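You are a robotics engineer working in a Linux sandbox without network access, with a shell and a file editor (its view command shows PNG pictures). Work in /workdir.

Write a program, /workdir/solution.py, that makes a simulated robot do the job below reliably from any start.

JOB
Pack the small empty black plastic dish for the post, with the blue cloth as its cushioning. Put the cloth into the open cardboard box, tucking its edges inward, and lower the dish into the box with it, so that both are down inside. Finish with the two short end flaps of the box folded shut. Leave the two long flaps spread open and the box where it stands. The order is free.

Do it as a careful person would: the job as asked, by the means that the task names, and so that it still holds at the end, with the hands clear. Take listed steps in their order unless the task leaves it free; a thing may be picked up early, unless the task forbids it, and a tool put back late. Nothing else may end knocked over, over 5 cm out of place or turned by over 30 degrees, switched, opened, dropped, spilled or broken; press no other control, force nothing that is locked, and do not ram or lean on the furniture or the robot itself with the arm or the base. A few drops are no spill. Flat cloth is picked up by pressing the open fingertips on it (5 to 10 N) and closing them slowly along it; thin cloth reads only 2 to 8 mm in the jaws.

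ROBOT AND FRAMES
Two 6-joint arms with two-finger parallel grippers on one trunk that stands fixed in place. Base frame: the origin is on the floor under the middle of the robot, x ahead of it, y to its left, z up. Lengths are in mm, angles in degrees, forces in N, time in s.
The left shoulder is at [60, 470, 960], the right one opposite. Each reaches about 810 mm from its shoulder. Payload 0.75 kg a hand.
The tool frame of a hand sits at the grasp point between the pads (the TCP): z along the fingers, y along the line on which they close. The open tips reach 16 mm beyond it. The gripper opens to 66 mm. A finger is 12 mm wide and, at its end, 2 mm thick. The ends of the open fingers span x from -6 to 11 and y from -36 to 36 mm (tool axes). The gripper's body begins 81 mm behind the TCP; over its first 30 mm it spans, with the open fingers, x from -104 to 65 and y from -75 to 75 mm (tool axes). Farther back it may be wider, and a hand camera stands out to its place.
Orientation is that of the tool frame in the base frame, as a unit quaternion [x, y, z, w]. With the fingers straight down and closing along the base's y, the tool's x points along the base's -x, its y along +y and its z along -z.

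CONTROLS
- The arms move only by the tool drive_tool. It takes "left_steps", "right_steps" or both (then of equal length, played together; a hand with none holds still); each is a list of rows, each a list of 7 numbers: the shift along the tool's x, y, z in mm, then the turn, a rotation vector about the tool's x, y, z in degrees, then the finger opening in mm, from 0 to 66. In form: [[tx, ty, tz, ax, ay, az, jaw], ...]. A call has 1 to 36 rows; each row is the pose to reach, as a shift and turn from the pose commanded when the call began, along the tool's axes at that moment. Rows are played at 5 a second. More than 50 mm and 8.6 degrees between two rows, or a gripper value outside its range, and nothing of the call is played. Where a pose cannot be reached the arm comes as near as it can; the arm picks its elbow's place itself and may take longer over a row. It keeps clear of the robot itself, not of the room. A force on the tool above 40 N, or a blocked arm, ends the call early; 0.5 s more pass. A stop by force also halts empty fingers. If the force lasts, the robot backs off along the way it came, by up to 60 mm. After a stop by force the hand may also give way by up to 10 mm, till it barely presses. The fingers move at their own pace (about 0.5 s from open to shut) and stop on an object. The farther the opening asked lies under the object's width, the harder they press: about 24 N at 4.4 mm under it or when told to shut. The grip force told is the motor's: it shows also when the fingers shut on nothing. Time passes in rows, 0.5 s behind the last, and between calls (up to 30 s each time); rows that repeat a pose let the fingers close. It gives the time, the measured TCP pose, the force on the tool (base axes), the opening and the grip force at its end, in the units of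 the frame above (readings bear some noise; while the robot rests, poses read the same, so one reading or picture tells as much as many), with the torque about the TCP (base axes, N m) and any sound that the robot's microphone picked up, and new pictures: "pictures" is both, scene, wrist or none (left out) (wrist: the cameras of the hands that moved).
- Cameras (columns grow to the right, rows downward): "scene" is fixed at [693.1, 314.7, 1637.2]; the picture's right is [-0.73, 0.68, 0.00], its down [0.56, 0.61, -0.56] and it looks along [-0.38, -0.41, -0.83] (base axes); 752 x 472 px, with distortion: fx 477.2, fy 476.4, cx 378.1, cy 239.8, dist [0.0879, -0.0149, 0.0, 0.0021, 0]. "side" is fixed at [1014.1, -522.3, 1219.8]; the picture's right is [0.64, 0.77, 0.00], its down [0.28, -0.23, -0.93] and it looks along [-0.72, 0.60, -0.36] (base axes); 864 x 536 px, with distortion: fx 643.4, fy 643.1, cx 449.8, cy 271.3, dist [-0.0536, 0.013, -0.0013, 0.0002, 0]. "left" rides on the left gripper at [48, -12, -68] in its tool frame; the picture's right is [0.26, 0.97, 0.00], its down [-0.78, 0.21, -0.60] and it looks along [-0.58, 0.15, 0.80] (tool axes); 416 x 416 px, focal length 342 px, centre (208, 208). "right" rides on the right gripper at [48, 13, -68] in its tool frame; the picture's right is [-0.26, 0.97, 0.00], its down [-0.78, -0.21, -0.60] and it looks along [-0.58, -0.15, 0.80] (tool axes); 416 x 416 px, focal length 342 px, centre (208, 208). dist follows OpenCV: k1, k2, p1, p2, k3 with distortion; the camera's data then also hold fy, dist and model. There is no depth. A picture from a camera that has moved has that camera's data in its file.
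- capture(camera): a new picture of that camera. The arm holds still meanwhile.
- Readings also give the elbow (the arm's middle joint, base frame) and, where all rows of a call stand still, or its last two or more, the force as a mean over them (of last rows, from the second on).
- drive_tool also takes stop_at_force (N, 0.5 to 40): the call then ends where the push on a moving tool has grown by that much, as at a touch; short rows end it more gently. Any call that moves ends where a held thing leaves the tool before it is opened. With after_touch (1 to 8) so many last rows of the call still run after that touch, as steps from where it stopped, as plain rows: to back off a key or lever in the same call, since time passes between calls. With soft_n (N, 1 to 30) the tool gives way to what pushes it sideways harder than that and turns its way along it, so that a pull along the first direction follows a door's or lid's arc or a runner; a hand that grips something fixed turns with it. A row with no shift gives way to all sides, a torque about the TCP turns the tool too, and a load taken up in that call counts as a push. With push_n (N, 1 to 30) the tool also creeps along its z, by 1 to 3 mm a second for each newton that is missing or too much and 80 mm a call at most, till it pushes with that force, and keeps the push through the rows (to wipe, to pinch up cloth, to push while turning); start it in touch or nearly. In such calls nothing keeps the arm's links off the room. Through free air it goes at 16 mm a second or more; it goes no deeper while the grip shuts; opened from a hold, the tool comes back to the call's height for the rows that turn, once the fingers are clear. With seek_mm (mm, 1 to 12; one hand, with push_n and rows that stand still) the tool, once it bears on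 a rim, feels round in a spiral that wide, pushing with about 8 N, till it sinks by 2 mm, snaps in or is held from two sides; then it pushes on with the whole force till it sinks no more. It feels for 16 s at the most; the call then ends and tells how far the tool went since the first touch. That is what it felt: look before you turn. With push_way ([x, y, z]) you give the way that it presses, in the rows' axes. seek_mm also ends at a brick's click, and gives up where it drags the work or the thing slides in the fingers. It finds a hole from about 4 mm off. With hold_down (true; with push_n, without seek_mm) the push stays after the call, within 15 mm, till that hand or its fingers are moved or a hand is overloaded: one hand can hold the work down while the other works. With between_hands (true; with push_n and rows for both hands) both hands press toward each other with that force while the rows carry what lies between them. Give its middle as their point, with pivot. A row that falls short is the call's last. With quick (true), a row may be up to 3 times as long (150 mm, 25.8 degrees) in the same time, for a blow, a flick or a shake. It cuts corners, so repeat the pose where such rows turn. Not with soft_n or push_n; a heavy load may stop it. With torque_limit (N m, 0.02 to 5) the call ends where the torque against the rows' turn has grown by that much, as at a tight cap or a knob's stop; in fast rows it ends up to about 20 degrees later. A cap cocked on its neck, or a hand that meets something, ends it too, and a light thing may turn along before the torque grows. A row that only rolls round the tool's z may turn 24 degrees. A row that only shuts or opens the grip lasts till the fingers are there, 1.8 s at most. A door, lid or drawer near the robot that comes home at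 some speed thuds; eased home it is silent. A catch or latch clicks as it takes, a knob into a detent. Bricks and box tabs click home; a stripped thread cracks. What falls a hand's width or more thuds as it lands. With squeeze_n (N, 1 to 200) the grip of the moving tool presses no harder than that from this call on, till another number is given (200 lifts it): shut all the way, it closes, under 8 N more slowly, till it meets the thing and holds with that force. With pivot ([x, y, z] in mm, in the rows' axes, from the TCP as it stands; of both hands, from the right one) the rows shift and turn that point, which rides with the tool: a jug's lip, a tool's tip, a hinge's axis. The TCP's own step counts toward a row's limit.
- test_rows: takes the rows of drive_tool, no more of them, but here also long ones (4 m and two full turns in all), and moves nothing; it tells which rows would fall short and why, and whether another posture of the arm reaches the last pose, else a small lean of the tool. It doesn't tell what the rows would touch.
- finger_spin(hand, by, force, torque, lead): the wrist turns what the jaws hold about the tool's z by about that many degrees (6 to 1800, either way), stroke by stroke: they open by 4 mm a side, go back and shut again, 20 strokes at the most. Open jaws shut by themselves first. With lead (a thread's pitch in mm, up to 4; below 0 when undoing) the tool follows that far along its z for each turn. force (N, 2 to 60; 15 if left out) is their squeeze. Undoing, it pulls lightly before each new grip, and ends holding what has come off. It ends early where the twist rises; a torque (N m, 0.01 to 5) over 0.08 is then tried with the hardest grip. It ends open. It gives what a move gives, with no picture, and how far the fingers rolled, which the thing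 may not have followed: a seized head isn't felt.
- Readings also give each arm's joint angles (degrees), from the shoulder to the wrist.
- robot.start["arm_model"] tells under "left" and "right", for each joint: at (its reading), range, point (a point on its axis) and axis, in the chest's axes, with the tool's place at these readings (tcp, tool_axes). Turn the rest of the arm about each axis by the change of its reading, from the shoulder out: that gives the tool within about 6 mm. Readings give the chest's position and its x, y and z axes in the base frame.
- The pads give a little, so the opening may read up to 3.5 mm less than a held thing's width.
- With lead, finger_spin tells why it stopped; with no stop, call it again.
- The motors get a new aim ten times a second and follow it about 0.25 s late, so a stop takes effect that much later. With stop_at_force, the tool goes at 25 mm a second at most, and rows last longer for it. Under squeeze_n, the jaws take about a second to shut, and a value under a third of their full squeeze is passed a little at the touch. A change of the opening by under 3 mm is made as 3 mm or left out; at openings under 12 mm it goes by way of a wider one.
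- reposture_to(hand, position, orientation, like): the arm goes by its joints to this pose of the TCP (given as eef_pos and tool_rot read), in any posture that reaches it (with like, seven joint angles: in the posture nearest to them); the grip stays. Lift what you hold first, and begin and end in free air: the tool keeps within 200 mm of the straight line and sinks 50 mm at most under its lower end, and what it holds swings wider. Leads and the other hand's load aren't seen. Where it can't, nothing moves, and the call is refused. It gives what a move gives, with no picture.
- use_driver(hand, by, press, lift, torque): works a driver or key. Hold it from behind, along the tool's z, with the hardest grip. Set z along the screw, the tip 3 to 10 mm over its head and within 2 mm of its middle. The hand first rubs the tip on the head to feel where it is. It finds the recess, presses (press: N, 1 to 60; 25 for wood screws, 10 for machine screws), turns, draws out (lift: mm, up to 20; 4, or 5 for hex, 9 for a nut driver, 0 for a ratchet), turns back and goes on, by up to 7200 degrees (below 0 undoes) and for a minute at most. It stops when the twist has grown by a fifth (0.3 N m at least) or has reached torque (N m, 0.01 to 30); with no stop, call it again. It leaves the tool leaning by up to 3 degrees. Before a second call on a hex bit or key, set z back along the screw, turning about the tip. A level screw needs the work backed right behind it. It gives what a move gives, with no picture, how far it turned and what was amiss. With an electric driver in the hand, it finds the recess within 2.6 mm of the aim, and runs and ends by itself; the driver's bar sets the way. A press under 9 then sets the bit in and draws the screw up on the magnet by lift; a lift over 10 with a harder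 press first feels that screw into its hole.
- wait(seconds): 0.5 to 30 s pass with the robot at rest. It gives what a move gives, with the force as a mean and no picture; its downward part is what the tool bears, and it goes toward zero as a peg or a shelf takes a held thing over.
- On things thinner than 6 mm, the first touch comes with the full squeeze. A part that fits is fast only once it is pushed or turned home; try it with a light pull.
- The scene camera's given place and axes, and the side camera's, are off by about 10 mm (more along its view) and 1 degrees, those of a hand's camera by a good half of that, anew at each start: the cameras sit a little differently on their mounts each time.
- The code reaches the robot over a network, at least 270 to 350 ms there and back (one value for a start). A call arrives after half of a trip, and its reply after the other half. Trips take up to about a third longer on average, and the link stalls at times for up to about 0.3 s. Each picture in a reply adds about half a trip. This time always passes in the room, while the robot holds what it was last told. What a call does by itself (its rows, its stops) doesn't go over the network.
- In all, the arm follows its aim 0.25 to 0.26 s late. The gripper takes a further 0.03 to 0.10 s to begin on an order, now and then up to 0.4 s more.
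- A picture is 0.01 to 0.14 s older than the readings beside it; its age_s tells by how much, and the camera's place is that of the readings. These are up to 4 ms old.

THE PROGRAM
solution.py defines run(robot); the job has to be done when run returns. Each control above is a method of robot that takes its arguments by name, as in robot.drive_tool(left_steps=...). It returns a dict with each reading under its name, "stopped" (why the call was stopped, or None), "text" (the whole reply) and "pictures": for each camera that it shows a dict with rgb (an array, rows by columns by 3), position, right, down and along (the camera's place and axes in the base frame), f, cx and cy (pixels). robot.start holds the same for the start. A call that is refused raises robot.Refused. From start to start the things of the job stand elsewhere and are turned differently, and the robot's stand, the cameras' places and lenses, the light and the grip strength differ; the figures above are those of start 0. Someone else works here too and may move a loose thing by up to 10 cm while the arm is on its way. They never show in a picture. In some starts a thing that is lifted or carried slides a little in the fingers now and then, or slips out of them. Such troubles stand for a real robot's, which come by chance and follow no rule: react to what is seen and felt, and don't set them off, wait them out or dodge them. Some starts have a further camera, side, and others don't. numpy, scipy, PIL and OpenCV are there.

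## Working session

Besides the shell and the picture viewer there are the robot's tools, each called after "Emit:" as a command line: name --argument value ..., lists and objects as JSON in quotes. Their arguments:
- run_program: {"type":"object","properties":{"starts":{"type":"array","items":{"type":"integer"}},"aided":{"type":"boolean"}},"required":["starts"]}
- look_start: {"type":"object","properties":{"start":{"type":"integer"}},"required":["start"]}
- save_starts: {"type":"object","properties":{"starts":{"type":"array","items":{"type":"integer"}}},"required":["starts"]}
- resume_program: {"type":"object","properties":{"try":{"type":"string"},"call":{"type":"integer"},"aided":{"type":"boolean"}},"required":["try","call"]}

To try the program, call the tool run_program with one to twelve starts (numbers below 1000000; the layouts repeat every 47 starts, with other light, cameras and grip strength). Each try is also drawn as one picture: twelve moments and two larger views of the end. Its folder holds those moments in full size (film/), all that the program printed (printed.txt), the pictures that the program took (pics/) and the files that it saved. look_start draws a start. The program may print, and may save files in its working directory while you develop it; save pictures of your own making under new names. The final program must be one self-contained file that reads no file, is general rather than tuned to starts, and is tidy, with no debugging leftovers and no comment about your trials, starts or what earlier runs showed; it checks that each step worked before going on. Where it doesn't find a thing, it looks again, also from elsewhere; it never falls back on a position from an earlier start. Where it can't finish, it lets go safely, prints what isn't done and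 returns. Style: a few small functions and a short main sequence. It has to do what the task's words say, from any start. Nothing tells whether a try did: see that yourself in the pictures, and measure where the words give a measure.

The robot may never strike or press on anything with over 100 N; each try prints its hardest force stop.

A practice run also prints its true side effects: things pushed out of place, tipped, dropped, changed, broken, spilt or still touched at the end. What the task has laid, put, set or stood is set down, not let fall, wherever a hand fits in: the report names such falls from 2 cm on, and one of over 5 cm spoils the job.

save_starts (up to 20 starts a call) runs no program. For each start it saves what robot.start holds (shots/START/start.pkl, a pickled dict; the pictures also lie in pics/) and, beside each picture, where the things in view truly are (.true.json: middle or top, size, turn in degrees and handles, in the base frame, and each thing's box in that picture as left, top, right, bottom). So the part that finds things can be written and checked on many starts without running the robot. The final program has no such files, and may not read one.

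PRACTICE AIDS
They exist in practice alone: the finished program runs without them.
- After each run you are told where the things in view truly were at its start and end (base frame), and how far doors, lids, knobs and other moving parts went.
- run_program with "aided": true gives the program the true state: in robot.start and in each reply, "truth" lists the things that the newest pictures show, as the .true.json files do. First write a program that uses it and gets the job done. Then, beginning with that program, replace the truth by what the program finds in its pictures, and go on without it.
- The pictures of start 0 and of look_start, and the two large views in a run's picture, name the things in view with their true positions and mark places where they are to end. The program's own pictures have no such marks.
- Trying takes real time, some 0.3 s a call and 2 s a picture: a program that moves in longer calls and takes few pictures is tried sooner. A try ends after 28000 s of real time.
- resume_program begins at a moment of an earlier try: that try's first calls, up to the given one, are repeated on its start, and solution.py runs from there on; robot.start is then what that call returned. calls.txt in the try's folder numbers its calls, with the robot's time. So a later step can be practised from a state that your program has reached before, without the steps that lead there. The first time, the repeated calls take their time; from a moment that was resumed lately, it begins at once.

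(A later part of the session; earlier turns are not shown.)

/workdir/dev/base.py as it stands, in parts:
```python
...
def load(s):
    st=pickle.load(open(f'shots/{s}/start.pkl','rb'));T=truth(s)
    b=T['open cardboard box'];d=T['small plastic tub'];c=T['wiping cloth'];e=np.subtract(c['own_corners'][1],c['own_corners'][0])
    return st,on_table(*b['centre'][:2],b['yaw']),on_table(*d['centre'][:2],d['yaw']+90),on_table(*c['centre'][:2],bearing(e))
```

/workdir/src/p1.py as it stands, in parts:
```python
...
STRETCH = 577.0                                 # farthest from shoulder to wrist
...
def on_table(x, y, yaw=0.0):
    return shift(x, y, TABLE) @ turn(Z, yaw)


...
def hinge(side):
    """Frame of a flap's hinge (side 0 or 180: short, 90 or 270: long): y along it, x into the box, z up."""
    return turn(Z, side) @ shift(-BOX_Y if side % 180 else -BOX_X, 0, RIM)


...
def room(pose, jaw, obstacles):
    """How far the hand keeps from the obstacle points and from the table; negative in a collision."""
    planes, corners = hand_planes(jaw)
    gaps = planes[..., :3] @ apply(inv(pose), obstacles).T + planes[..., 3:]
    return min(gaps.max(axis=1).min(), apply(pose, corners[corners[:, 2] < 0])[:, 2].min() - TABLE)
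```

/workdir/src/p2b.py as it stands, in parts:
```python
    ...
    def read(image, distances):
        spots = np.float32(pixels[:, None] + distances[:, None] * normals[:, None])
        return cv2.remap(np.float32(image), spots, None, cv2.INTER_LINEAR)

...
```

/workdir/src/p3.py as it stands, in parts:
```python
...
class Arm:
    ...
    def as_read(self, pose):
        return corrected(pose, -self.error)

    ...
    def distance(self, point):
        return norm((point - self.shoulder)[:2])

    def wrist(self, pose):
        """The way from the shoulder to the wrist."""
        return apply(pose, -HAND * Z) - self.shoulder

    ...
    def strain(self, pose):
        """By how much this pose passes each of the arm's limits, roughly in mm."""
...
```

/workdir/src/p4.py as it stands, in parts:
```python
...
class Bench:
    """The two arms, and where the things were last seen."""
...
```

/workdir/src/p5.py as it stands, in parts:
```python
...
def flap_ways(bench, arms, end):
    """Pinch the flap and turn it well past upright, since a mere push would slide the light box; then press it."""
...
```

```bash
cd /workdir; sed -n 760,1075p solution.py
```

```text
                continue
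            self.places[name] = pose
            if apart(pose, expected) < 60 and (name == "cloth" or self.refine(arm, view, name, 0.75 - attempt / 16)):
                self.trust[around] = 1
                return view
        raise Mishap(f"the {name} could not be measured")

    def refine(self, arm, view, name, least):
        """Fit the thing's edges from several first guesses; True if at least this share of them shows."""
        pose, plates = self.places[name], box_plates(self.flaps)
        if name == "box":
            edges, doubt, spread = box_edges(plates), (6, 3, 3), 25
        else:
            edges, plates, doubt, spread = dish_edges(view, pose), [], (2, 0.5, 0.5), 10
        first, *others = (fit_edges(view, edges, plates, pose @ shift(*spread * way), arm.read_pose(), arm.error, doubt)
                          for way in (0 * X, X, -X, Y, -Y))
        share, *fitted = max([first] + [fit for fit in others if fit[0] > first[0] + 0.08], key=lambda fit: fit[0])
        if share > least:
            self.places[name], arm.error, view.pose = fitted
            self.first_places.setdefault(name, self.places[name])
        return share > least


# The cloth

INSET = 25.0                                    # of the pinch from the cloth's edge
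LAYING = (-50, 245), (15, 210), (50, 150), (75, 95), (75, 72)    # along the box and above its foot


def cloth_holds(view):
    """For each edge of the cloth: a frame just inside its middle (x outward), and how low it hangs from there."""
    patch = blue_patch(view)
    corners = cv2.boxPoints(cv2.minAreaRect(np.float32(GRID[patch][:, :2])))
    solid = GRID[cv2.erode(np.uint8(patch | (view.from_above(view.free) < 1)), np.ones((9, 9))) > 0][:, :2]
    crumpled = max(1 - cv2.contourArea(corners) / CLOTH ** 2, 0)
    for a, b in sides(corners):
        outward = (a + b) / 2 - corners.mean(axis=0)
        wanted = (a + b) / 2 - INSET * outward / norm(outward)
        point = solid[norm(solid - wanted, axis=1).argmin()]
        yield on_table(*point, bearing(outward)), norm(corners - point, axis=1).max() + crumpled * CLOTH / 2


def cloth_ways(bench, arm, holds):
    """Pinch the cloth at an edge and lay it out along the box: that makes the flattest bed."""
    obstacles = bench.obstacles()

    def way(hold, hang, flip, end, y, skew, lean, pitch, tilt):
        pinch = hold @ shift(0, 15 * y, 3) @ turn(Z, flip + 15 * skew) @ turn(Y, 25 * lean) @ DOWN @ shift(z=-TIP)
        lane, hand = bench.places["box"] @ turn(Z, end), turn([15 * tilt, 15 * pitch, 0]) @ turn(Z, flip) @ DOWN
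        return {"pinch": (pinch, WIDE, obstacles), "laid": (lane @ shift(75, 0, 72) @ hand, 44, obstacles),
                "high": (arm.eased(lane @ shift(0, 0, RIM + hang + 35) @ hand), 0, obstacles)}

    return [(arm, partial(way, *hold, flip, end)) for hold, flip, end in product(holds, (0, 180), (0, 180))]


def lay_cloth(bench):
    arm = bench.nearest_arm("box", "cloth")
    bench.inspect(arm, "box")
    _, poses = plan(cloth_ways(bench, arm, list(cloth_holds(bench.inspect(arm, "cloth")))), 5)
    pinch, laid = poses["pinch"], poses["laid"]
    arm.travel(shift(z=70) @ pinch)
    arm.move(shift(z=8) @ pinch)
    arm.press(7, [WIDE] * 10 + list(np.linspace(62, 0, 16)) + [0, 0])
    arm.grip(0)
    arm.confirm_hold("cloth")
    arm.picked_at = shift(z=20) @ pinch
    lane = bench.places["box"] @ turn(Z, 0 if apply(inv(bench.places["box"]), laid[:3, 3])[0] > 0 else 180)

    def at(x, y, z):
        return shift(*apply(lane, (x, y, z)) - laid[:3, 3]) @ laid

    high = poses["high"][2, 3] - TABLE
    arm.move(bench.out_from_under(pinch[:3, 3], 110) @ shift(z=80) @ pinch)
    arm.travel(at(0, 0, high), TABLE + high + 25)
    arm.confirm_hold("cloth")
    arm.move(*(at(0, y, high - 80) for y in (0, 60, -60, 0)), step=25)
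    arm.move(at(-78, 0, high - RIM - 30), step=25)
    arm.move(*(at(x, 0, min(z, high - RIM - 55)) for x, z in LAYING), step=20)
    arm.release(44)


def tuck_ways(bench, arm, rim):
    """Pinch the cloth where it crosses the rim, and draw it down the wall to the middle of the box."""
    obstacles, middle = bench.obstacles(), apply(inv(rim), bench.places["box"][:3, 3])[:2]
    path = {"above": (3, 0, 80), "pinch": (3, 0, 8), "inside": (22, 0, 8),
            "down": (22, 0, -50), "middle": (*middle, -50)}

    def way(flip, skew, pitch, tilt):
        hand = turn([12 * tilt, 12 * pitch, 0]) @ turn(Z, flip + 15 * skew) @ DOWN @ shift(z=-TIP)
        return {name: (arm.eased(rim @ shift(*point) @ hand), WIDE if name in ("above", "pinch") else 0, obstacles)
                for name, point in path.items()}

    return [(arm, partial(way, flip)) for flip in (0, 180)]


def tuck_cloth(bench, arm, rim):
    _, poses = plan(tuck_ways(bench, arm, rim), 3)
    arm.travel(poses["above"])
    arm.move(poses["pinch"], step=12)
    arm.grip(0)
    arm.move(poses["inside"], poses["down"], poses["middle"], step=12)
    arm.release(44)


def pack_cloth(bench):
    """Lay the cloth into the box, and tuck in whatever hangs over the rim."""
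    arm = bench.nearest_arm("box")
    for _ in range(6):
        view, box = bench.inspect(arm, "box"), bench.places["box"]
        rim = overhang(view, box)
        if rim is not None:
            tuck_cloth(bench, arm, rim)
        elif found_in_box(view, box, view.blue(), 0.1) is None:
            lay_cloth(bench)
        else:
            return
    raise Mishap("the cloth is not all in the box")


# The dish

def dish_ways(bench, arms):
    """Pinch one of the dish's walls so that the same hand can also set it down in the box."""
    box, dish, obstacles = bench.places["box"], bench.places["dish"], bench.obstacles()

    def way(arm, wall, flip, yaw, lean, tilt, x, y, pitch, roll, skew):
        rim = turn(Z, wall) @ shift((DISH_Y if wall % 180 else DISH_X) - 3.5, 0, DISH_Z - 5)
        hand = turn(X, 15 * lean) @ DOWN @ turn(Z, flip)
        pinch = dish @ rim @ turn(Y, TAPER + 8 * tilt) @ hand
        seat = box @ shift(5 * x, 4 * y, FLOOR + 18) @ turn([7 * roll, 7 * pitch, 4 * skew]) @ turn(Z, yaw)
        seated = seat @ rim @ turn(Y, TAPER) @ hand
        return {"above": (arm.eased(pinch @ shift(z=-55)), 44, obstacles), "pinch": (pinch, 44, obstacles),
                "over": (arm.eased(shift(z=45) @ seated), 4, obstacles), "seated": (seated, 14, obstacles)}

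    return [(choice[0], partial(way, *choice)) for choice in product(arms, (0, 90, 180, 270), (90, -90), (0, 180))]


def hover_over_dish(bench):
    """Bring a hand over the dish, which may be moved meanwhile. Returns the arm, its pinch and its seat."""
    before = None
    for _ in range(4):
        bench.search("dish")
        arm, _ = plan(dish_ways(bench, bench.arms), 7)
        bench.inspect(arm, "box")
        bench.inspect(arm, "dish")
        _, poses = plan(dish_ways(bench, [arm]), 7)
        arm.travel(poses["above"], TRAVEL - 30)
        expected = bench.places["dish"]
        score, seen = bench.spot(bench.view(arm), "dish", within=100, yaw=bearing(expected[:, 0]))
        if score > 0.4 and apart(seen, expected) < 25:
            bench.places["dish"] = seen
            return arm, shift(*(seen - expected)[:3, 3]) @ poses["pinch"], poses["seated"]
        if before is not None and apart(before, expected) < 10:
            return arm, poses["pinch"], poses["seated"]
        before = expected
        bench.clear_hands()
    raise Mishap("the dish does not stay in its place")


def lower_dish(bench):
    arm, pinch, seated = hover_over_dish(bench)
    arm.move(pinch @ shift(z=-35), pinch, jaw=44, step=15)
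    arm.grip(0)
    arm.confirm_hold("dish")
    arm.picked_at = pinch
    aside = bench.out_from_under(apply(bench.places["dish"], DISH_SHAPE[0]), 20)
    arm.move(shift(z=20) @ pinch, aside @ shift(z=35) @ pinch, step=15)
    arm.travel(shift(z=125) @ seated, TRAVEL - 30)
    arm.confirm_hold("dish")
    arm.move(seated, step=12)
    arm.release(14)


def reach_in(bench, arm, path, force=None):
    """Take the shut fingertips along a path in the box (x, y, depth under the rim), and perhaps press at its end."""
    box, obstacles, (x, y, depth) = bench.places["box"], bench.obstacles(), path[-1]
    path = [(*path[0][:2], -70), *path, (x, y, depth + 18 * bool(force)), (x, y, -70)]

    def way(skew, pitch, tilt):
        yaw = bearing(box[:3, 3] - arm.shoulder) + 30 * skew
        hand = turn([12 * tilt, 12 * pitch, 0]) @ turn(Z, yaw) @ DOWN @ shift(z=-TIP)
        points = apply(box, np.multiply(path, (1, 1, -1)) + RIM * Z)
        return {index: (arm.eased(shift(*point) @ hand), 0, obstacles) for index, point in enumerate(points)}

    above, *inside, _, clear = plan([(arm, way)], 3)[1].values()
    arm.travel(above, TRAVEL - 30, jaw=0)
    arm.move(*inside, step=10)
    if force:
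        arm.press(force, [0] * 12)
    arm.travel(clear, clear[2, 3])


def dish_in_box(bench, arm):
    view = bench.inspect(arm, "box")
    return found_in_box(view, bench.places["box"], view.neutral(), 0.15)


def bed_dish(bench, arm):
    """Nudge the dish to where both flaps will cover it, and press it into the cloth."""
    for may_nudge in (True, False):
        place = dish_in_box(bench, arm)
        if place is None:
            raise Mishap("the dish is not in the box")
        x, y = place
        if abs(x) < 12 or not may_nudge:
            return reach_in(bench, arm, [(x, y, 32)], force=10)
        side = -np.sign(x)
        reach_in(bench, arm, [(x + 32 * side, y, 28), (45 * side, y, 28), (35 * side, y, 12)])


def pack_dish(bench):
    arm = bench.nearest_arm("box")
    if dish_in_box(bench, arm) is None:
        lower_dish(bench)
        bed_dish(bench, arm)


# The flaps

def on_flap(frame, angle, radius, side, hand):
    """The fingertips at a radius along the flap, pointing at its hinge; side is toward its outer face."""
    return frame @ turn(Y, angle) @ shift(-side, 0, radius) @ hand @ shift(z=-TIP)


def flap_ways(bench, arms, end):
    """Pinch the flap and turn it well past upright, since a mere push would slide the light box; then press it."""
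    frame, obstacles, angle = bench.places["box"] @ hinge(end), bench.obstacles(without=end), bench.flaps[end]

    def way(arm, flip, lean, first, last, y):
        at, hand = frame @ shift(y=12 * y), turn(X, 15 * lean) @ DOWN @ turn(Z, flip)
        start, stop = min(angle + 30, 0) + 12 * first, 42 + 5 * last
        side = 0.68 * FLAP * np.sin(np.radians(start - angle))
        return {"above": (arm.eased(on_flap(at, start, 70, side, hand)), WIDE, obstacles),
                "astride": (on_flap(at, start, 16, side, hand), WIDE, obstacles),
                "pinched": (on_flap(at, start, 16, 0, hand), 0, obstacles),
                "halfway": (on_flap(at, (start + stop) / 2, 16, 0, hand), 0, obstacles),
                "turned": (on_flap(at, stop, 16, 0, hand), 0, obstacles),
                "drawn": (arm.eased(on_flap(at, stop, 75, 6, hand)), 20, obstacles),
                "pressed": (at @ shift(34, 0, 1) @ turn(Y, 12 * first) @ hand @ shift(z=-TIP), 0, obstacles)}

    return [(choice[0], partial(way, *choice)) for choice in product(arms, (90, -90))]


def measure_flap(bench, arm, end):
    """Look across the box, for from behind a half-folded flap can look like a shut one."""
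    view = bench.inspect(arm, "box", along_it=hinge(end)[0, 3] * 0.7, line=bench.places["box"][:3, 1])
    bench.flaps[end] = flap_angle(view, bench.places["box"], end, bench.flaps[end])
    return bench.flaps[end]


def turn_flap(bench, arm, poses):
    """Pinch the flap and turn it inward. Returns the shift by which this eases the box back home."""
    arm.travel(poses["above"])
    arm.move(poses["astride"], step=15)
    arm.move(poses["pinched"], jaw=0, step=2)
    arm.confirm_hold("flap")
    back = bench.homeward()
    arm.move(back @ poses["halfway"], back @ poses["turned"], step=20)
    arm.grip(20)
    arm.move(back @ poses["drawn"], step=15)
    return back


def press_flap(arm, pressed, frame, height):
    """Come over at a height, and sweep the flap down with the shut fingertips."""
    path = (-14, 0, 74), (-14, 0, 29), (-4, 0, 15), (0, 0, 2), (0, 0, 70)
    over, *down, up = (shift(*frame[:3, :3] @ offset) @ pressed for offset in path)
    arm.travel(over, max(height, over[2, 3]), jaw=0)
    arm.move(*down, step=10)
    arm.press(6, [0] * 10)
    arm.travel(up, up[2, 3])


def fold_flap(bench, end):
    """Fold a short flap, unless it is shut already; True if it then is."""
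    arm, _ = plan(flap_ways(bench, bench.arms, end), 4, spare=14)
    if measure_flap(bench, arm, end) > FLAP_SHUT - 8:
        return True
    _, poses = plan(flap_ways(bench, [arm], end), 4, spare=14)
    frame = bench.places["box"] @ hinge(end)
    if bench.flaps[end] < 35:
        box_shift = turn_flap(bench, arm, poses)
        press_flap(arm, box_shift @ poses["pressed"], frame, TABLE + RIM)
    else:
        press_flap(arm, poses["pressed"], frame, TRAVEL)
    bench.flaps[end] = FLAP_SHUT
    return measure_flap(bench, arm, end) > FLAP_SHUT - 8


def fold_flaps(bench):
    if not all([fold_flap(bench, end) for end in bench.flaps]):
        raise Mishap("a short flap is not shut")


# The job

def persist(bench, step):
    """Try a step a few times over; True once it has worked."""
    for _ in range(5):
        try:
            step(bench)
            return True
        except (Mishap, bench.robot.Refused) as trouble:
            print(f"Trouble: {trouble}")
            bench.clear_hands()
    return False


def run(robot):
    bench = Bench(robot)
    to_do = [("putting the cloth into the box", pack_cloth), ("lowering the dish into the box", pack_dish),
             ("folding the short flaps shut", fold_flaps)]
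    while to_do and persist(bench, to_do[0][1]):
        del to_do[0]
    bench.clear_hands()
    print("Not done: " + ", ".join(name for name, _ in to_do) if to_do else "Packed.")
```

```bash
cd /workdir; cat dev/build.sh; echo; cat dev/t38.py; echo ------; cat dev/t36.py; echo -----; cat dev/debug.py; echo ----; cat dev/tl.py; ls runs | tail -20
```

```text
#!/bin/bash
# usage: build.sh [extra files...]
cd /workdir && cat src/p1.py src/p2.py src/p2b.py src/p3.py src/p4.py src/p5.py "$@" > solution.py && python3 -m py_compile solution.py && wc -l solution.py

import sys,glob,pickle,json,numpy as np
SRC=sys.argv[1]
src=''.join(open(f'/workdir/{SRC}/{n}.py').read() for n in ('p1','p2','p2b','p3','p4','p5')); exec(src)
np.set_printoptions(precision=1,suppress=True,linewidth=200)
class R: pass
def true_room(pose,jaw,ob):
    parts=hand_shape(jaw); planes=_P.setdefault(jaw,None)
    if planes is None: planes=_P[jaw]=np.array([ConvexHull(p).equations for p in parts])
    return (planes[...,:3]@apply(inv(pose),ob).T+planes[...,3:]).max(axis=1).min()
_P={}
def swept(poses,jaw,ob): return min(true_room(q,jaw,ob) for a,b in zip(poses,poses[1:]) for q in between(a,b,8,5))
def up(arm,p,h): return arm.eased(shift(z=max(0,h-p[2,3]))@p)
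rows=[]
rng=np.random.default_rng(0)
for d in sorted(glob.glob('/workdir/runs/02[1-6]_*'))[int(sys.argv[2])::2]:
    L,J=pickle.load(open(d+'/log.pkl','rb'))
    T=next((e['truth'] for e in L if all(k in e['truth'] for k in('open cardboard box','small plastic tub','wiping cloth'))),None)
    if T is None: continue
    bx,di,cl=T['open cardboard box'],T['small plastic tub'],T['wiping cloth']
    if cl['lies_open']<0.9: continue
    r=R(); r.start=pickle.load(open('/workdir/shots/0/start.pkl','rb')); b=Bench(r)
    b.places={'box':on_table(*bx['centre'][:2],bx['yaw']),'dish':on_table(*di['centre'][:2],di['yaw']+90),'cloth':on_table(*cl['centre'][:2])}; b.first_places=dict(b.places)
    for a in b.arms: a.error=np.r_[0,rng.normal(0,2.5,2)]
    ob=b.obstacles()
    arm,p=plan(dish_ways(b,b.arms),7)
    row=[swept([up(arm,p['above'],951),p['above'],p['pinch'],shift(z=35)@p['pinch']],44,ob),swept([p['over'],p['seated']],14,ob),max(arm.strain(v).max() for v in p.values())]
    arm=b.nearest_arm('box','cloth'); c=np.array(cl['own_corners'])[:,:2]; holds=[]
    for a_,b_ in sides(c):
        o=(a_+b_)/2-c.mean(0); pt=(a_+b_)/2-INSET*o/norm(o); holds.append((on_table(*pt,bearing(o)),norm(c-pt,axis=1).max()))
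    _,p=plan(cloth_ways(b,arm,holds),5)
    row+=[swept([up(arm,p['pinch'],TRAVEL),shift(z=70)@p['pinch'],p['pinch']],66,ob),max(arm.strain(v).max() for v in p.values()),np.degrees(np.arccos(-p['pinch'][2,2]))]
    fl=[]
    for end in (0,180):
        arm,p=plan(flap_ways(b,b.arms,end),4,spare=14); o2=b.obstacles(without=end)
        fl.append((swept([up(arm,p['above'],TRAVEL),p['above'],p['astride']],66,o2),max(arm.strain(v).max() for v in p.values()))); b.flaps[end]=90
    row+=[min(f[0] for f in fl),max(f[1] for f in fl)]
    rows.append(row)
    if min(row[0],row[1],row[3],row[6])<5 or max(row[2],row[4],row[7])>12: print(d[-12:],np.array(row))
a=np.array(rows); print(len(a),'dish pick room, seat room, strain | cloth room, strain, lean | flap room, strain'); print(np.percentile(a,[0,5,50,95,100],axis=0))
------
import sys,glob,pickle,numpy as np
src=''.join(open(f'/workdir/src/{n}.py').read() for n in ('p1','p2','p2b','p3','p4','p5')); exec(src)
np.set_printoptions(precision=1,suppress=True,linewidth=200)
class R: pass
def bench_for(box,dish):
    r=R(); r.start=pickle.load(open(glob.glob('/workdir/shots/*/start.pkl')[0],'rb')); b=Bench(r)
    b.places={'box':box,'dish':dish}; b.first_places=dict(b.places); return b
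def report(b,arms):
    arm,p=plan(dish_ways(b,arms),7); ob=b.obstacles()
    rooms={k:round(room(v,44 if k in('above','pinch') else 14,ob)) for k,v in p.items()}
    path=min(room(q,44,ob) for q in between(p['above'],p['pinch'],8,5))
    up=min(room(q,66,ob) for q in between(p['above'],arm.eased(shift(z=951-p['above'][2,3])@p['above']),8,5))
    return arm.side,rooms,round(path),round(up),p['pinch'][:3,3],round(np.degrees(np.arccos(-p['pinch'][2,2]))),max(arm.strain(v).max() for v in p.values()).round()
if __name__=='__main__':
    b=bench_for(on_table(337.7,-154.5,60.5),on_table(506.6,47.1,137.4))
    print(report(b,b.arms[1:])); print(report(b,b.arms[:1])); print(report(b,b.arms))
-----


# ---- development hooks ----
import time as _time, pickle as _pickle, sys as _sys, traceback as _tb
np.set_printoptions(precision=1, suppress=True, linewidth=200)
_T, _t0, _n, _LOG, _J = {}, _time.time(), [0], [], []
_SNAP = globals().get("_SNAP", ())
def _take(rep):
    for t in rep.get("truth") or []: _T[t["name"]] = t
def _tell():
    if "open cardboard box" not in _T: return
    b, d, c = _T["open cardboard box"], _T.get("small plastic tub"), _T.get("wiping cloth")
    B = inv(on_table(*b["centre"][:2], b["yaw"]))
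    print("      TRUE box", b["centre"], b["yaw"], b["tilt"], "flaps", [_T[n + " box flap"]["now"] for n in ("left", "right", "front", "rear")],
          d and ("dish", d["centre"], str(apply(B, d["centre"])), (d["yaw"] - b["yaw"]) % 180 - 90, d["tilt"], d["foot_top_z"]),
          c and ("cloth", str(apply(B, c["centre"])), c["top_z"], str(apply(B, c["own_corners"]).round().astype(int).tolist())))
class _Spy:
    def __init__(s, robot): s.r, s.start, s.Refused = robot, robot.start, robot.Refused; _take(robot.start)
    def __getattr__(s, name):
        def call(**kw):
            rep = getattr(s.r, name)(**kw); _take(rep); _n[0] += 1
            if rep.get("stopped") or "push_n" in kw: print("   TEXT", [l for l in rep["text"].split("\n") if not l.startswith(("left_", "right_", "chest", "t:", "truth"))])
            return rep
        return call
def _where():
    f = _sys._getframe(2); names = []
    while f:
        if f.f_code.co_name not in ("follow", "run", "_run", "<module>", "make_way") and f.f_globals is globals() and not f.f_code.co_name.startswith("_"): names.append(f.f_code.co_name)
        f = f.f_back
    return names
_drive = Arm.drive
def _drive2(s, rows, **kw):
    aim, cmd = s.pose_at(s.aim), s.command
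    ok = _drive(s, rows, **kw); w = _where(); r = s.read_pose()
    _J.append((s.side, w, s.joints(cmd), s.joints(r), s.joints(aim), s.lead.copy()))
    print(f"#{_n[0]} {s.side[0]} {'<'.join(w[:2])} t={s.readings['t']:.0f}/{_time.time()-_t0:.0f} at={aim[:3,3].round()} err={r[:3,3]-aim[:3,3]} F={np.round(s.reading('force'))} jaw={s.reading('opening')}/{s.reading('grasp_force')}", "" if ok else "STOP " + str(s.readings["stopped"]))
    if set(w[:2]) & set(_SNAP):
        s.robot.capture(camera="side" if "side" in s.robot.start["pictures"] else "scene"); _tell()
    return ok
Arm.drive = _drive2
_view = Bench.view
def _view2(s, arm=None):
    v = _view(s, arm); v.tag = f"{_n[0]:03d}_{arm.side if arm else 'scene'}"; return v
Bench.view = _view2
_vinit = View.__init__
def _vinit2(s, pic): _vinit(s, pic); s.pic = pic
View.__init__ = _vinit2
_vmask = View.mask_robot
def _vmask2(s, shape): _vmask(s, shape); s.shape0, s.pose0 = shape, s.pose
View.mask_robot = _vmask2
_match = match
def match(view, colour, shape, *a):
    sc, p = _match(view, colour, shape, *a); print(f"   match {view.tag} {len(shape)}x{len(shape[0])} score={sc:.2f} at={p[:2,3]} yaw={bearing(p[:,0]):.0f}"); return sc, p
_fit, _shares = fit_edges, []
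def fit_edges(*a):
    r = _fit(*a); _shares.append(round(float(r[0]), 2)); return r
_refine = Bench.refine
def _refine2(s, arm, view, name, least):
    _LOG.append(dict(tag=view.tag, pic=view.pic, shape=view.shape0, pose0=view.pose0, hand=arm.read_pose(), error=arm.error, pose=s.places[name], box=name == "box", truth=dict(_T), flaps=dict(s.flaps)))
    _shares.clear(); ok = _refine(s, arm, view, name, least); p = s.places[name]
    _LOG[-1].update(fit=p, cam=view.pose, ok=ok)
    print(f"   fit {view.tag} at={p[:2,3]} yaw={bearing(p[:,0]):.1f} error={arm.error} mount={MOUNT_SHIFTS[arm.mount_evidence.argmax()]} {_shares} share={max(_shares):.2f}", "" if ok else "REJECTED"); _tell()
    im = cv2.resize(view.pic["rgb"][..., ::-1], None, fx=1.5, fy=1.5)
    plates = box_plates(s.flaps) if name == "box" else []
    for u in edge_points(view, box_edges(plates) if name == "box" else dish_edges(view, p), plates, p, view.pose)[1]: cv2.circle(im, tuple(np.int32((u + .5) * 1.5)), 1, (0, 0, 255), -1)
    cv2.imwrite(f"fit_{view.tag}.png", im)
    return ok
Bench.refine = _refine2
_plan = plan
def plan(ways, n, **kw):
    r = _plan(ways, n, **kw); print("   plan %s" % r[0].side, {k: "%s %d" % (p[:3, 3].round(), np.degrees(np.arccos(-p[2, 2]))) for k, p in r[1].items() if k in ("pinch", "laid", "seated", "astride", "turned", "middle", "nudged")}); return r
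_fa = flap_angle
def flap_angle(view, box, end, expected):
    a = _fa(view, box, end, expected); print("   flap", end, "expected", expected, "reads", a); return a
_so = found_in_box
def found_in_box(*a):
    r = _so(*a); print("   in box", a[3], r); return r
_oh = overhang
def overhang(*a):
    r = _oh(*a); print("   overhang", None if r is None else (inv(a[1]) @ r)[:2, 3]); return r
_run = run
def run(robot):
    if "_variant" in globals(): _variant(KEY.get(tuple(robot.start["left_eef_pos"])))
    try: _run(_Spy(robot))
    except Exception: _tb.print_exc(file=_sys.stdout)
    finally: _pickle.dump((_LOG, _J), open("log.pkl", "wb")); print("\n" * 2500)
----
import sys,re,numpy as np
# timeline of box position / flaps / dish / cloth from TRUE lines
for d in sys.argv[1:]:
    L=[l for l in open(d+'/printed.txt').read().split('\n') if l.strip()]
    print(d.split('/')[1], L[0][:60]); last='';prev=None;b0=None;out=[]
    for l in L:
        if l.startswith('#'): last=l.split()[0]+l.split()[1]+':'+l.split()[2].split('<')[-1][:9]
        if 'STOP' in l or l.startswith(('Trouble','Not done','Traceback')): out.append('!!'+l[:150]+' '+l.split('STOP')[-1][:80]*('STOP' in l))
        m=re.search(r"TRUE box \[([-\d.]+), ([-\d.]+), [-\d.]+\] ([-\d.]+) \d+ flaps \[([-\d.]+), ([-\d.]+), ([-\d.]+), ([-\d.]+)\].*'dish', \[.*?\], '\[(.*?)\]', [-\d.]+, (\d+), \[([\d.]+), ([\d.]+)\]\) \('cloth', '\[(.*?)\]', ([\d.]+)",l)
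        if m:
            g=m.groups(); b=np.array([float(v) for v in g[:3]])
            if b0 is None: b0=b
            dz=[round(float(v)) for v in g[7].split()]; c=[round(float(v)) for v in g[11].split()]
            s="b(%d,%d,%d)"%tuple(b-b0)+" f%d/%d/%d/%d"%tuple(round(float(v)) for v in g[3:7])
            s=s.replace("/-80/-80","")
            if abs(dz[0])<100 and abs(dz[1])<50: s+=f" d({dz[0]},{dz[1]}) top{float(g[10]):.0f} t{g[8]}"
            if c[2]<60 and abs(c[0])<100 and abs(c[1])<50: s+=f" c{float(g[12]):.0f}"
            if s!=prev and prev is not None: out.append(last+' '+s)
            prev=s
    print('    '+'\n    '.join(out))
029_start121
029_start146
029_start211
029_start65
029_start68
029_start73
029_start75
030_start212
030_start213
030_start214
030_start215
030_start216
030_start217
030_start218
030_start219
030_start220
030_start221
030_start222
030_start223
031_start219
```

```bash
cd /workdir; cat > dev/t41.py <<'EOF'
import sys,glob,pickle,json,numpy as np
SRC=sys.argv[1]
src=''.join(open(f'/workdir/{SRC}/{n}.py').read() for n in ('p1','p2','p2b','p3','p4','p5')); exec(src)
np.set_printoptions(precision=1,suppress=True,linewidth=200)
class R: pass
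def plan_all(ways, freedoms, spare=0):
    def faults(numbers, arm, way):
        stations = way(*numbers).values()
        cramped = [12 - room(*station) for station in stations]
        strained = np.concatenate([arm.strain(pose) for pose, _, _ in stations])
        stretched = [norm(arm.wrist(arm.as_read(pose))) + spare - STRETCH for pose, _, _ in stations]
        return np.r_[numbers, np.maximum(cramped, 0) / 3, strained / 3, np.maximum(stretched, 0) / 12]
    results = []
    for arm, way in ways:
        fit = least_squares(faults, np.zeros(freedoms), args=(arm, way), ftol=0.01, max_nfev=25)
        results.append((fit.cost, arm, fit.x, way(*fit.x)))
    return sorted(results, key=lambda result: result[0])
seen={}
for d in sorted(glob.glob('/workdir/runs/02[1-6]_*'))+glob.glob('/workdir/runs/031_*'):
    n=int(d.split('start')[-1])%47
    if n in seen: continue
    try: L,J=pickle.load(open(d+'/log.pkl','rb'))
    except Exception: continue
    T=next((e['truth'] for e in L if 'open cardboard box' in e['truth']),None)
    if T is None: continue
    seen[n]=T['open cardboard box']
pickle.dump(seen,open('/workdir/dev/boxes.pkl','wb'))
print(len(seen))
for n,bx in sorted(seen.items()):
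    r=R(); r.start=pickle.load(open('/workdir/shots/0/start.pkl','rb')); b=Bench(r)
    b.places={'box':on_table(*bx['centre'][:2],bx['yaw'])}; b.first_places=dict(b.places)
    s=f"{n:2d} ({bx['centre'][0]:.0f},{bx['centre'][1]:.0f},{bx['yaw']:.0f})"
    for end in (0,180):
        res=plan_all(flap_ways(b,b.arms,end),4,spare=14)
        c,arm,x,st=res[0]; o=next(r for r in res if r[1] is not arm)
        h=(b.places['box']@hinge(end))[:3,3]
        s+=f" | {arm.side[0]} d{arm.distance(h):.0f} c{c:5.1f} lean{15*x[0]:4.0f} st{12*x[1]:4.0f} sp{42+5*x[2]:3.0f} y{12*x[3]:4.0f} str{max(arm.strain(v[0]).max() for v in st.values()):3.0f} (o{o[0]:5.0f} st{12*o[2][1]:4.0f})"
        b.flaps[end]=90
    print(s)
EOF
python3 dev/t41.py src
```

```text
37
 0 (343,-61,40) | l d630 c  1.5 lean -22 st   9 sp 42 y   2 str  0 (o    2 st   0) | r d595 c  1.2 lean   2 st  18 sp 41 y   1 str  0 (o    2 st   0)
 1 (372,-2,-90) | l d485 c  3.0 lean  19 st  -0 sp 40 y  -2 str  4 (o    3 st  26) | r d482 c  2.9 lean -18 st  -0 sp 40 y   2 str  4 (o    3 st  27)
 3 (419,-45,-41) | r d567 c  0.2 lean   8 st   1 sp 42 y  -1 str  0 (o   14 st   3) | r d564 c  0.1 lean  -7 st   1 sp 42 y   1 str  0 (o   14 st  48)
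 4 (386,-85,-161) | r d594 c  0.9 lean  -5 st  15 sp 42 y   1 str  0 (o    6 st  19) | r d421 c  2.0 lean   0 st   0 sp 42 y   0 str  4 (o    4 st   0)
 5 (367,-60,35) | l d629 c  1.4 lean -22 st   6 sp 42 y   2 str  0 (o    2 st  -0) | l d612 c  0.8 lean  19 st   1 sp 42 y  -3 str  0 (o    2 st  20)
 6 (418,-53,-159) | l d664 c  3.4 lean  26 st  18 sp 40 y  -5 str  0 (o    3 st  22) | r d463 c  2.7 lean  15 st  -0 sp 40 y  -2 str  4 (o    3 st   1)
 7 (389,-35,-135) | l d590 c  2.5 lean  14 st   0 sp 42 y  -2 str  4 (o    3 st  29) | l d631 c  1.5 lean -22 st   9 sp 42 y   2 str  0 (o    4 st   0)
 8 (355,-30,51) | l d623 c  1.3 lean -21 st   9 sp 42 y   3 str  0 (o    3 st   0) | l d553 c  2.3 lean  11 st   0 sp 42 y  -2 str  4 (o    3 st  25)
 9 (394,-64,16) | r d446 c  2.1 lean   4 st  -0 sp 41 y  -1 str  4 (o    3 st  -0) | r d612 c  1.4 lean  -9 st  18 sp 42 y   2 str  0 (o    3 st  18)
10 (379,3,45) | l d593 c  0.6 lean -14 st   4 sp 42 y   2 str  0 (o    6 st  -0) | l d556 c  0.2 lean   9 st   0 sp 42 y  -1 str  0 (o    5 st  34)
11 (375,-23,-131) | l d565 c  2.3 lean  11 st  -0 sp 42 y  -2 str  4 (o    3 st  29) | l d621 c  1.2 lean -21 st   8 sp 42 y   3 str  0 (o    4 st   0)
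12 (421,74,105) | l d627 c  2.1 lean  -8 st  23 sp 40 y   3 str  0 (o    6 st   0) | l d449 c  2.3 lean  10 st   0 sp 40 y  -1 str  4 (o   11 st  40)
13 (419,-31,-152) | l d638 c  1.8 lean  23 st  10 sp 41 y  -2 str  0 (o    4 st  31) | l d611 c  1.0 lean -20 st  -0 sp 42 y   3 str  0 (o    4 st   0)
15 (429,-88,-123) | r d631 c  2.5 lean   3 st  25 sp 39 y  -1 str  0 (o    6 st   9) | r d432 c  2.6 lean -10 st  -0 sp 38 y   1 str  4 (o    9 st  32)
18 (342,-87,-131) | r d576 c  0.9 lean  10 st  13 sp 41 y  -0 str  0 (o    3 st  -0) | r d375 c  0.2 lean   2 st   0 sp 40 y  -0 str  0 (o    4 st  21)
20 (337,-60,-121) | r d596 c  1.4 lean  -9 st  18 sp 40 y   0 str  0 (o    3 st  -0) | r d394 c  2.0 lean   0 st  -0 sp 43 y  -0 str  4 (o    3 st  18)
21 (331,-136,75) | r d340 c  0.0 lean   0 st   0 sp 42 y   0 str  0 (o   31 st  46) | r d524 c  0.0 lean  -1 st   2 sp 42 y  -0 str  0 (o   10 st  15)
22 (419,-8,43) | l d617 c  1.0 lean -20 st   4 sp 42 y   3 str  0 (o    8 st   0) | l d596 c  0.5 lean  15 st   0 sp 42 y  -2 str  0 (o    6 st  39)
23 (351,-116,76) | r d370 c  0.0 lean   0 st   0 sp 42 y   0 str  0 (o   18 st  44) | r d551 c  0.2 lean   0 st   7 sp 42 y  -0 str  0 (o    7 st   0)
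24 (472,23,87) | l d682 c  4.7 lean -21 st  31 sp 41 y   4 str  0 (o    7 st   4) | l d542 c  3.9 lean  26 st   0 sp 39 y  -3 str  4 (o   12 st  42)
25 (367,-42,34) | l d611 c  0.9 lean -18 st   3 sp 42 y   3 str  0 (o    2 st   0) | l d600 c  0.6 lean  16 st   1 sp 42 y  -3 str  0 (o    2 st  23)
26 (374,-111,-150) | r d573 c  0.6 lean   2 st  13 sp 41 y   1 str  0 (o    5 st   5) | r d383 c  0.1 lean   3 st   0 sp 41 y  -1 str  0 (o    6 st   6)
27 (410,-49,137) | r d551 c  0.0 lean  -4 st   0 sp 42 y   1 str  0 (o   10 st  51) | r d562 c  0.1 lean   7 st   1 sp 42 y  -1 str  0 (o   14 st  -0)
28 (331,-153,61) | r d319 c  0.0 lean   0 st   0 sp 42 y   0 str  0 (o   34 st  47) | r d516 c  0.3 lean  -9 st   1 sp 44 y   0 str  0 (o    7 st   0)
29 (419,-13,41) | l d618 c  1.0 lean -20 st   4 sp 42 y   3 str  0 (o    7 st   0) | l d603 c  0.6 lean  16 st   1 sp 42 y  -3 str  0 (o    5 st  36)
31 (424,-49,-118) | r d655 c  3.7 lean   8 st  30 sp 40 y  -1 str  0 (o    4 st  -0) | r d459 c  4.2 lean -21 st  -0 sp 36 y   1 str  4 (o    5 st  28)
33 (356,-15,41) | l d593 c  0.6 lean -15 st   4 sp 42 y   2 str  0 (o    3 st  -0) | l d560 c  0.2 lean   9 st  -0 sp 42 y  -1 str  0 (o    3 st  27)
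34 (331,-64,25) | r d405 c  0.1 lean   5 st  -0 sp 41 y  -1 str  0 (o    1 st   2) | r d577 c  0.5 lean  -5 st  11 sp 42 y   1 str  0 (o    1 st   3)
35 (429,-21,47) | l d640 c  1.9 lean -23 st  11 sp 41 y   2 str  0 (o   10 st  -0) | l d605 c  2.7 lean  17 st  -0 sp 42 y  -3 str  4 (o    6 st  37)
37 (451,-13,72) | l d682 c  4.7 lean -22 st  30 sp 41 y   3 str  0 (o    6 st  -0) | l d573 c  3.7 lean  26 st   1 sp 40 y  -2 str  4 (o    6 st  39)
40 (340,-115,18) | r d372 c  0.0 lean   0 st   0 sp 42 y   0 str  0 (o    2 st   1) | r d539 c  0.1 lean  -2 st   4 sp 42 y   0 str  0 (o    5 st  15)
41 (330,263,-123) | l d347 c  0.0 lean   0 st   0 sp 42 y   0 str  0 (o 3392 st  75) | l d362 c  0.0 lean   0 st   0 sp 42 y   0 str  0 (o   99 st -38)
42 (417,-38,18) | r d478 c  2.9 lean  17 st  -0 sp 40 y  -2 str  4 (o    3 st   0) | l d658 c  2.9 lean  25 st  17 sp 40 y  -4 str  0 (o    3 st  26)
43 (471,-41,45) | l d674 c  4.2 lean -28 st  15 sp 39 y   9 str  0 (o   13 st  -0) | l d653 c  2.9 lean  27 st   2 sp 38 y  -6 str  0 (o    6 st  41)
44 (342,-94,-122) | r d571 c  0.8 lean -10 st  12 sp 41 y   0 str  0 (o    4 st   4) | r d369 c  0.1 lean  -1 st   0 sp 40 y   0 str  0 (o    6 st  32)
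45 (329,175,-62) | l d302 c  0.0 lean   0 st   0 sp 42 y   0 str  0 (o   42 st  35) | l d498 c  0.3 lean   7 st   0 sp 45 y  -0 str  0 (o   11 st  10)
46 (375,-5,-130) | l d550 c  2.1 lean   7 st  -0 sp 42 y  -1 str  4 (o    4 st  32) | l d606 c  0.9 lean -17 st   7 sp 42 y   3 str  0 (o    6 st   0)
```

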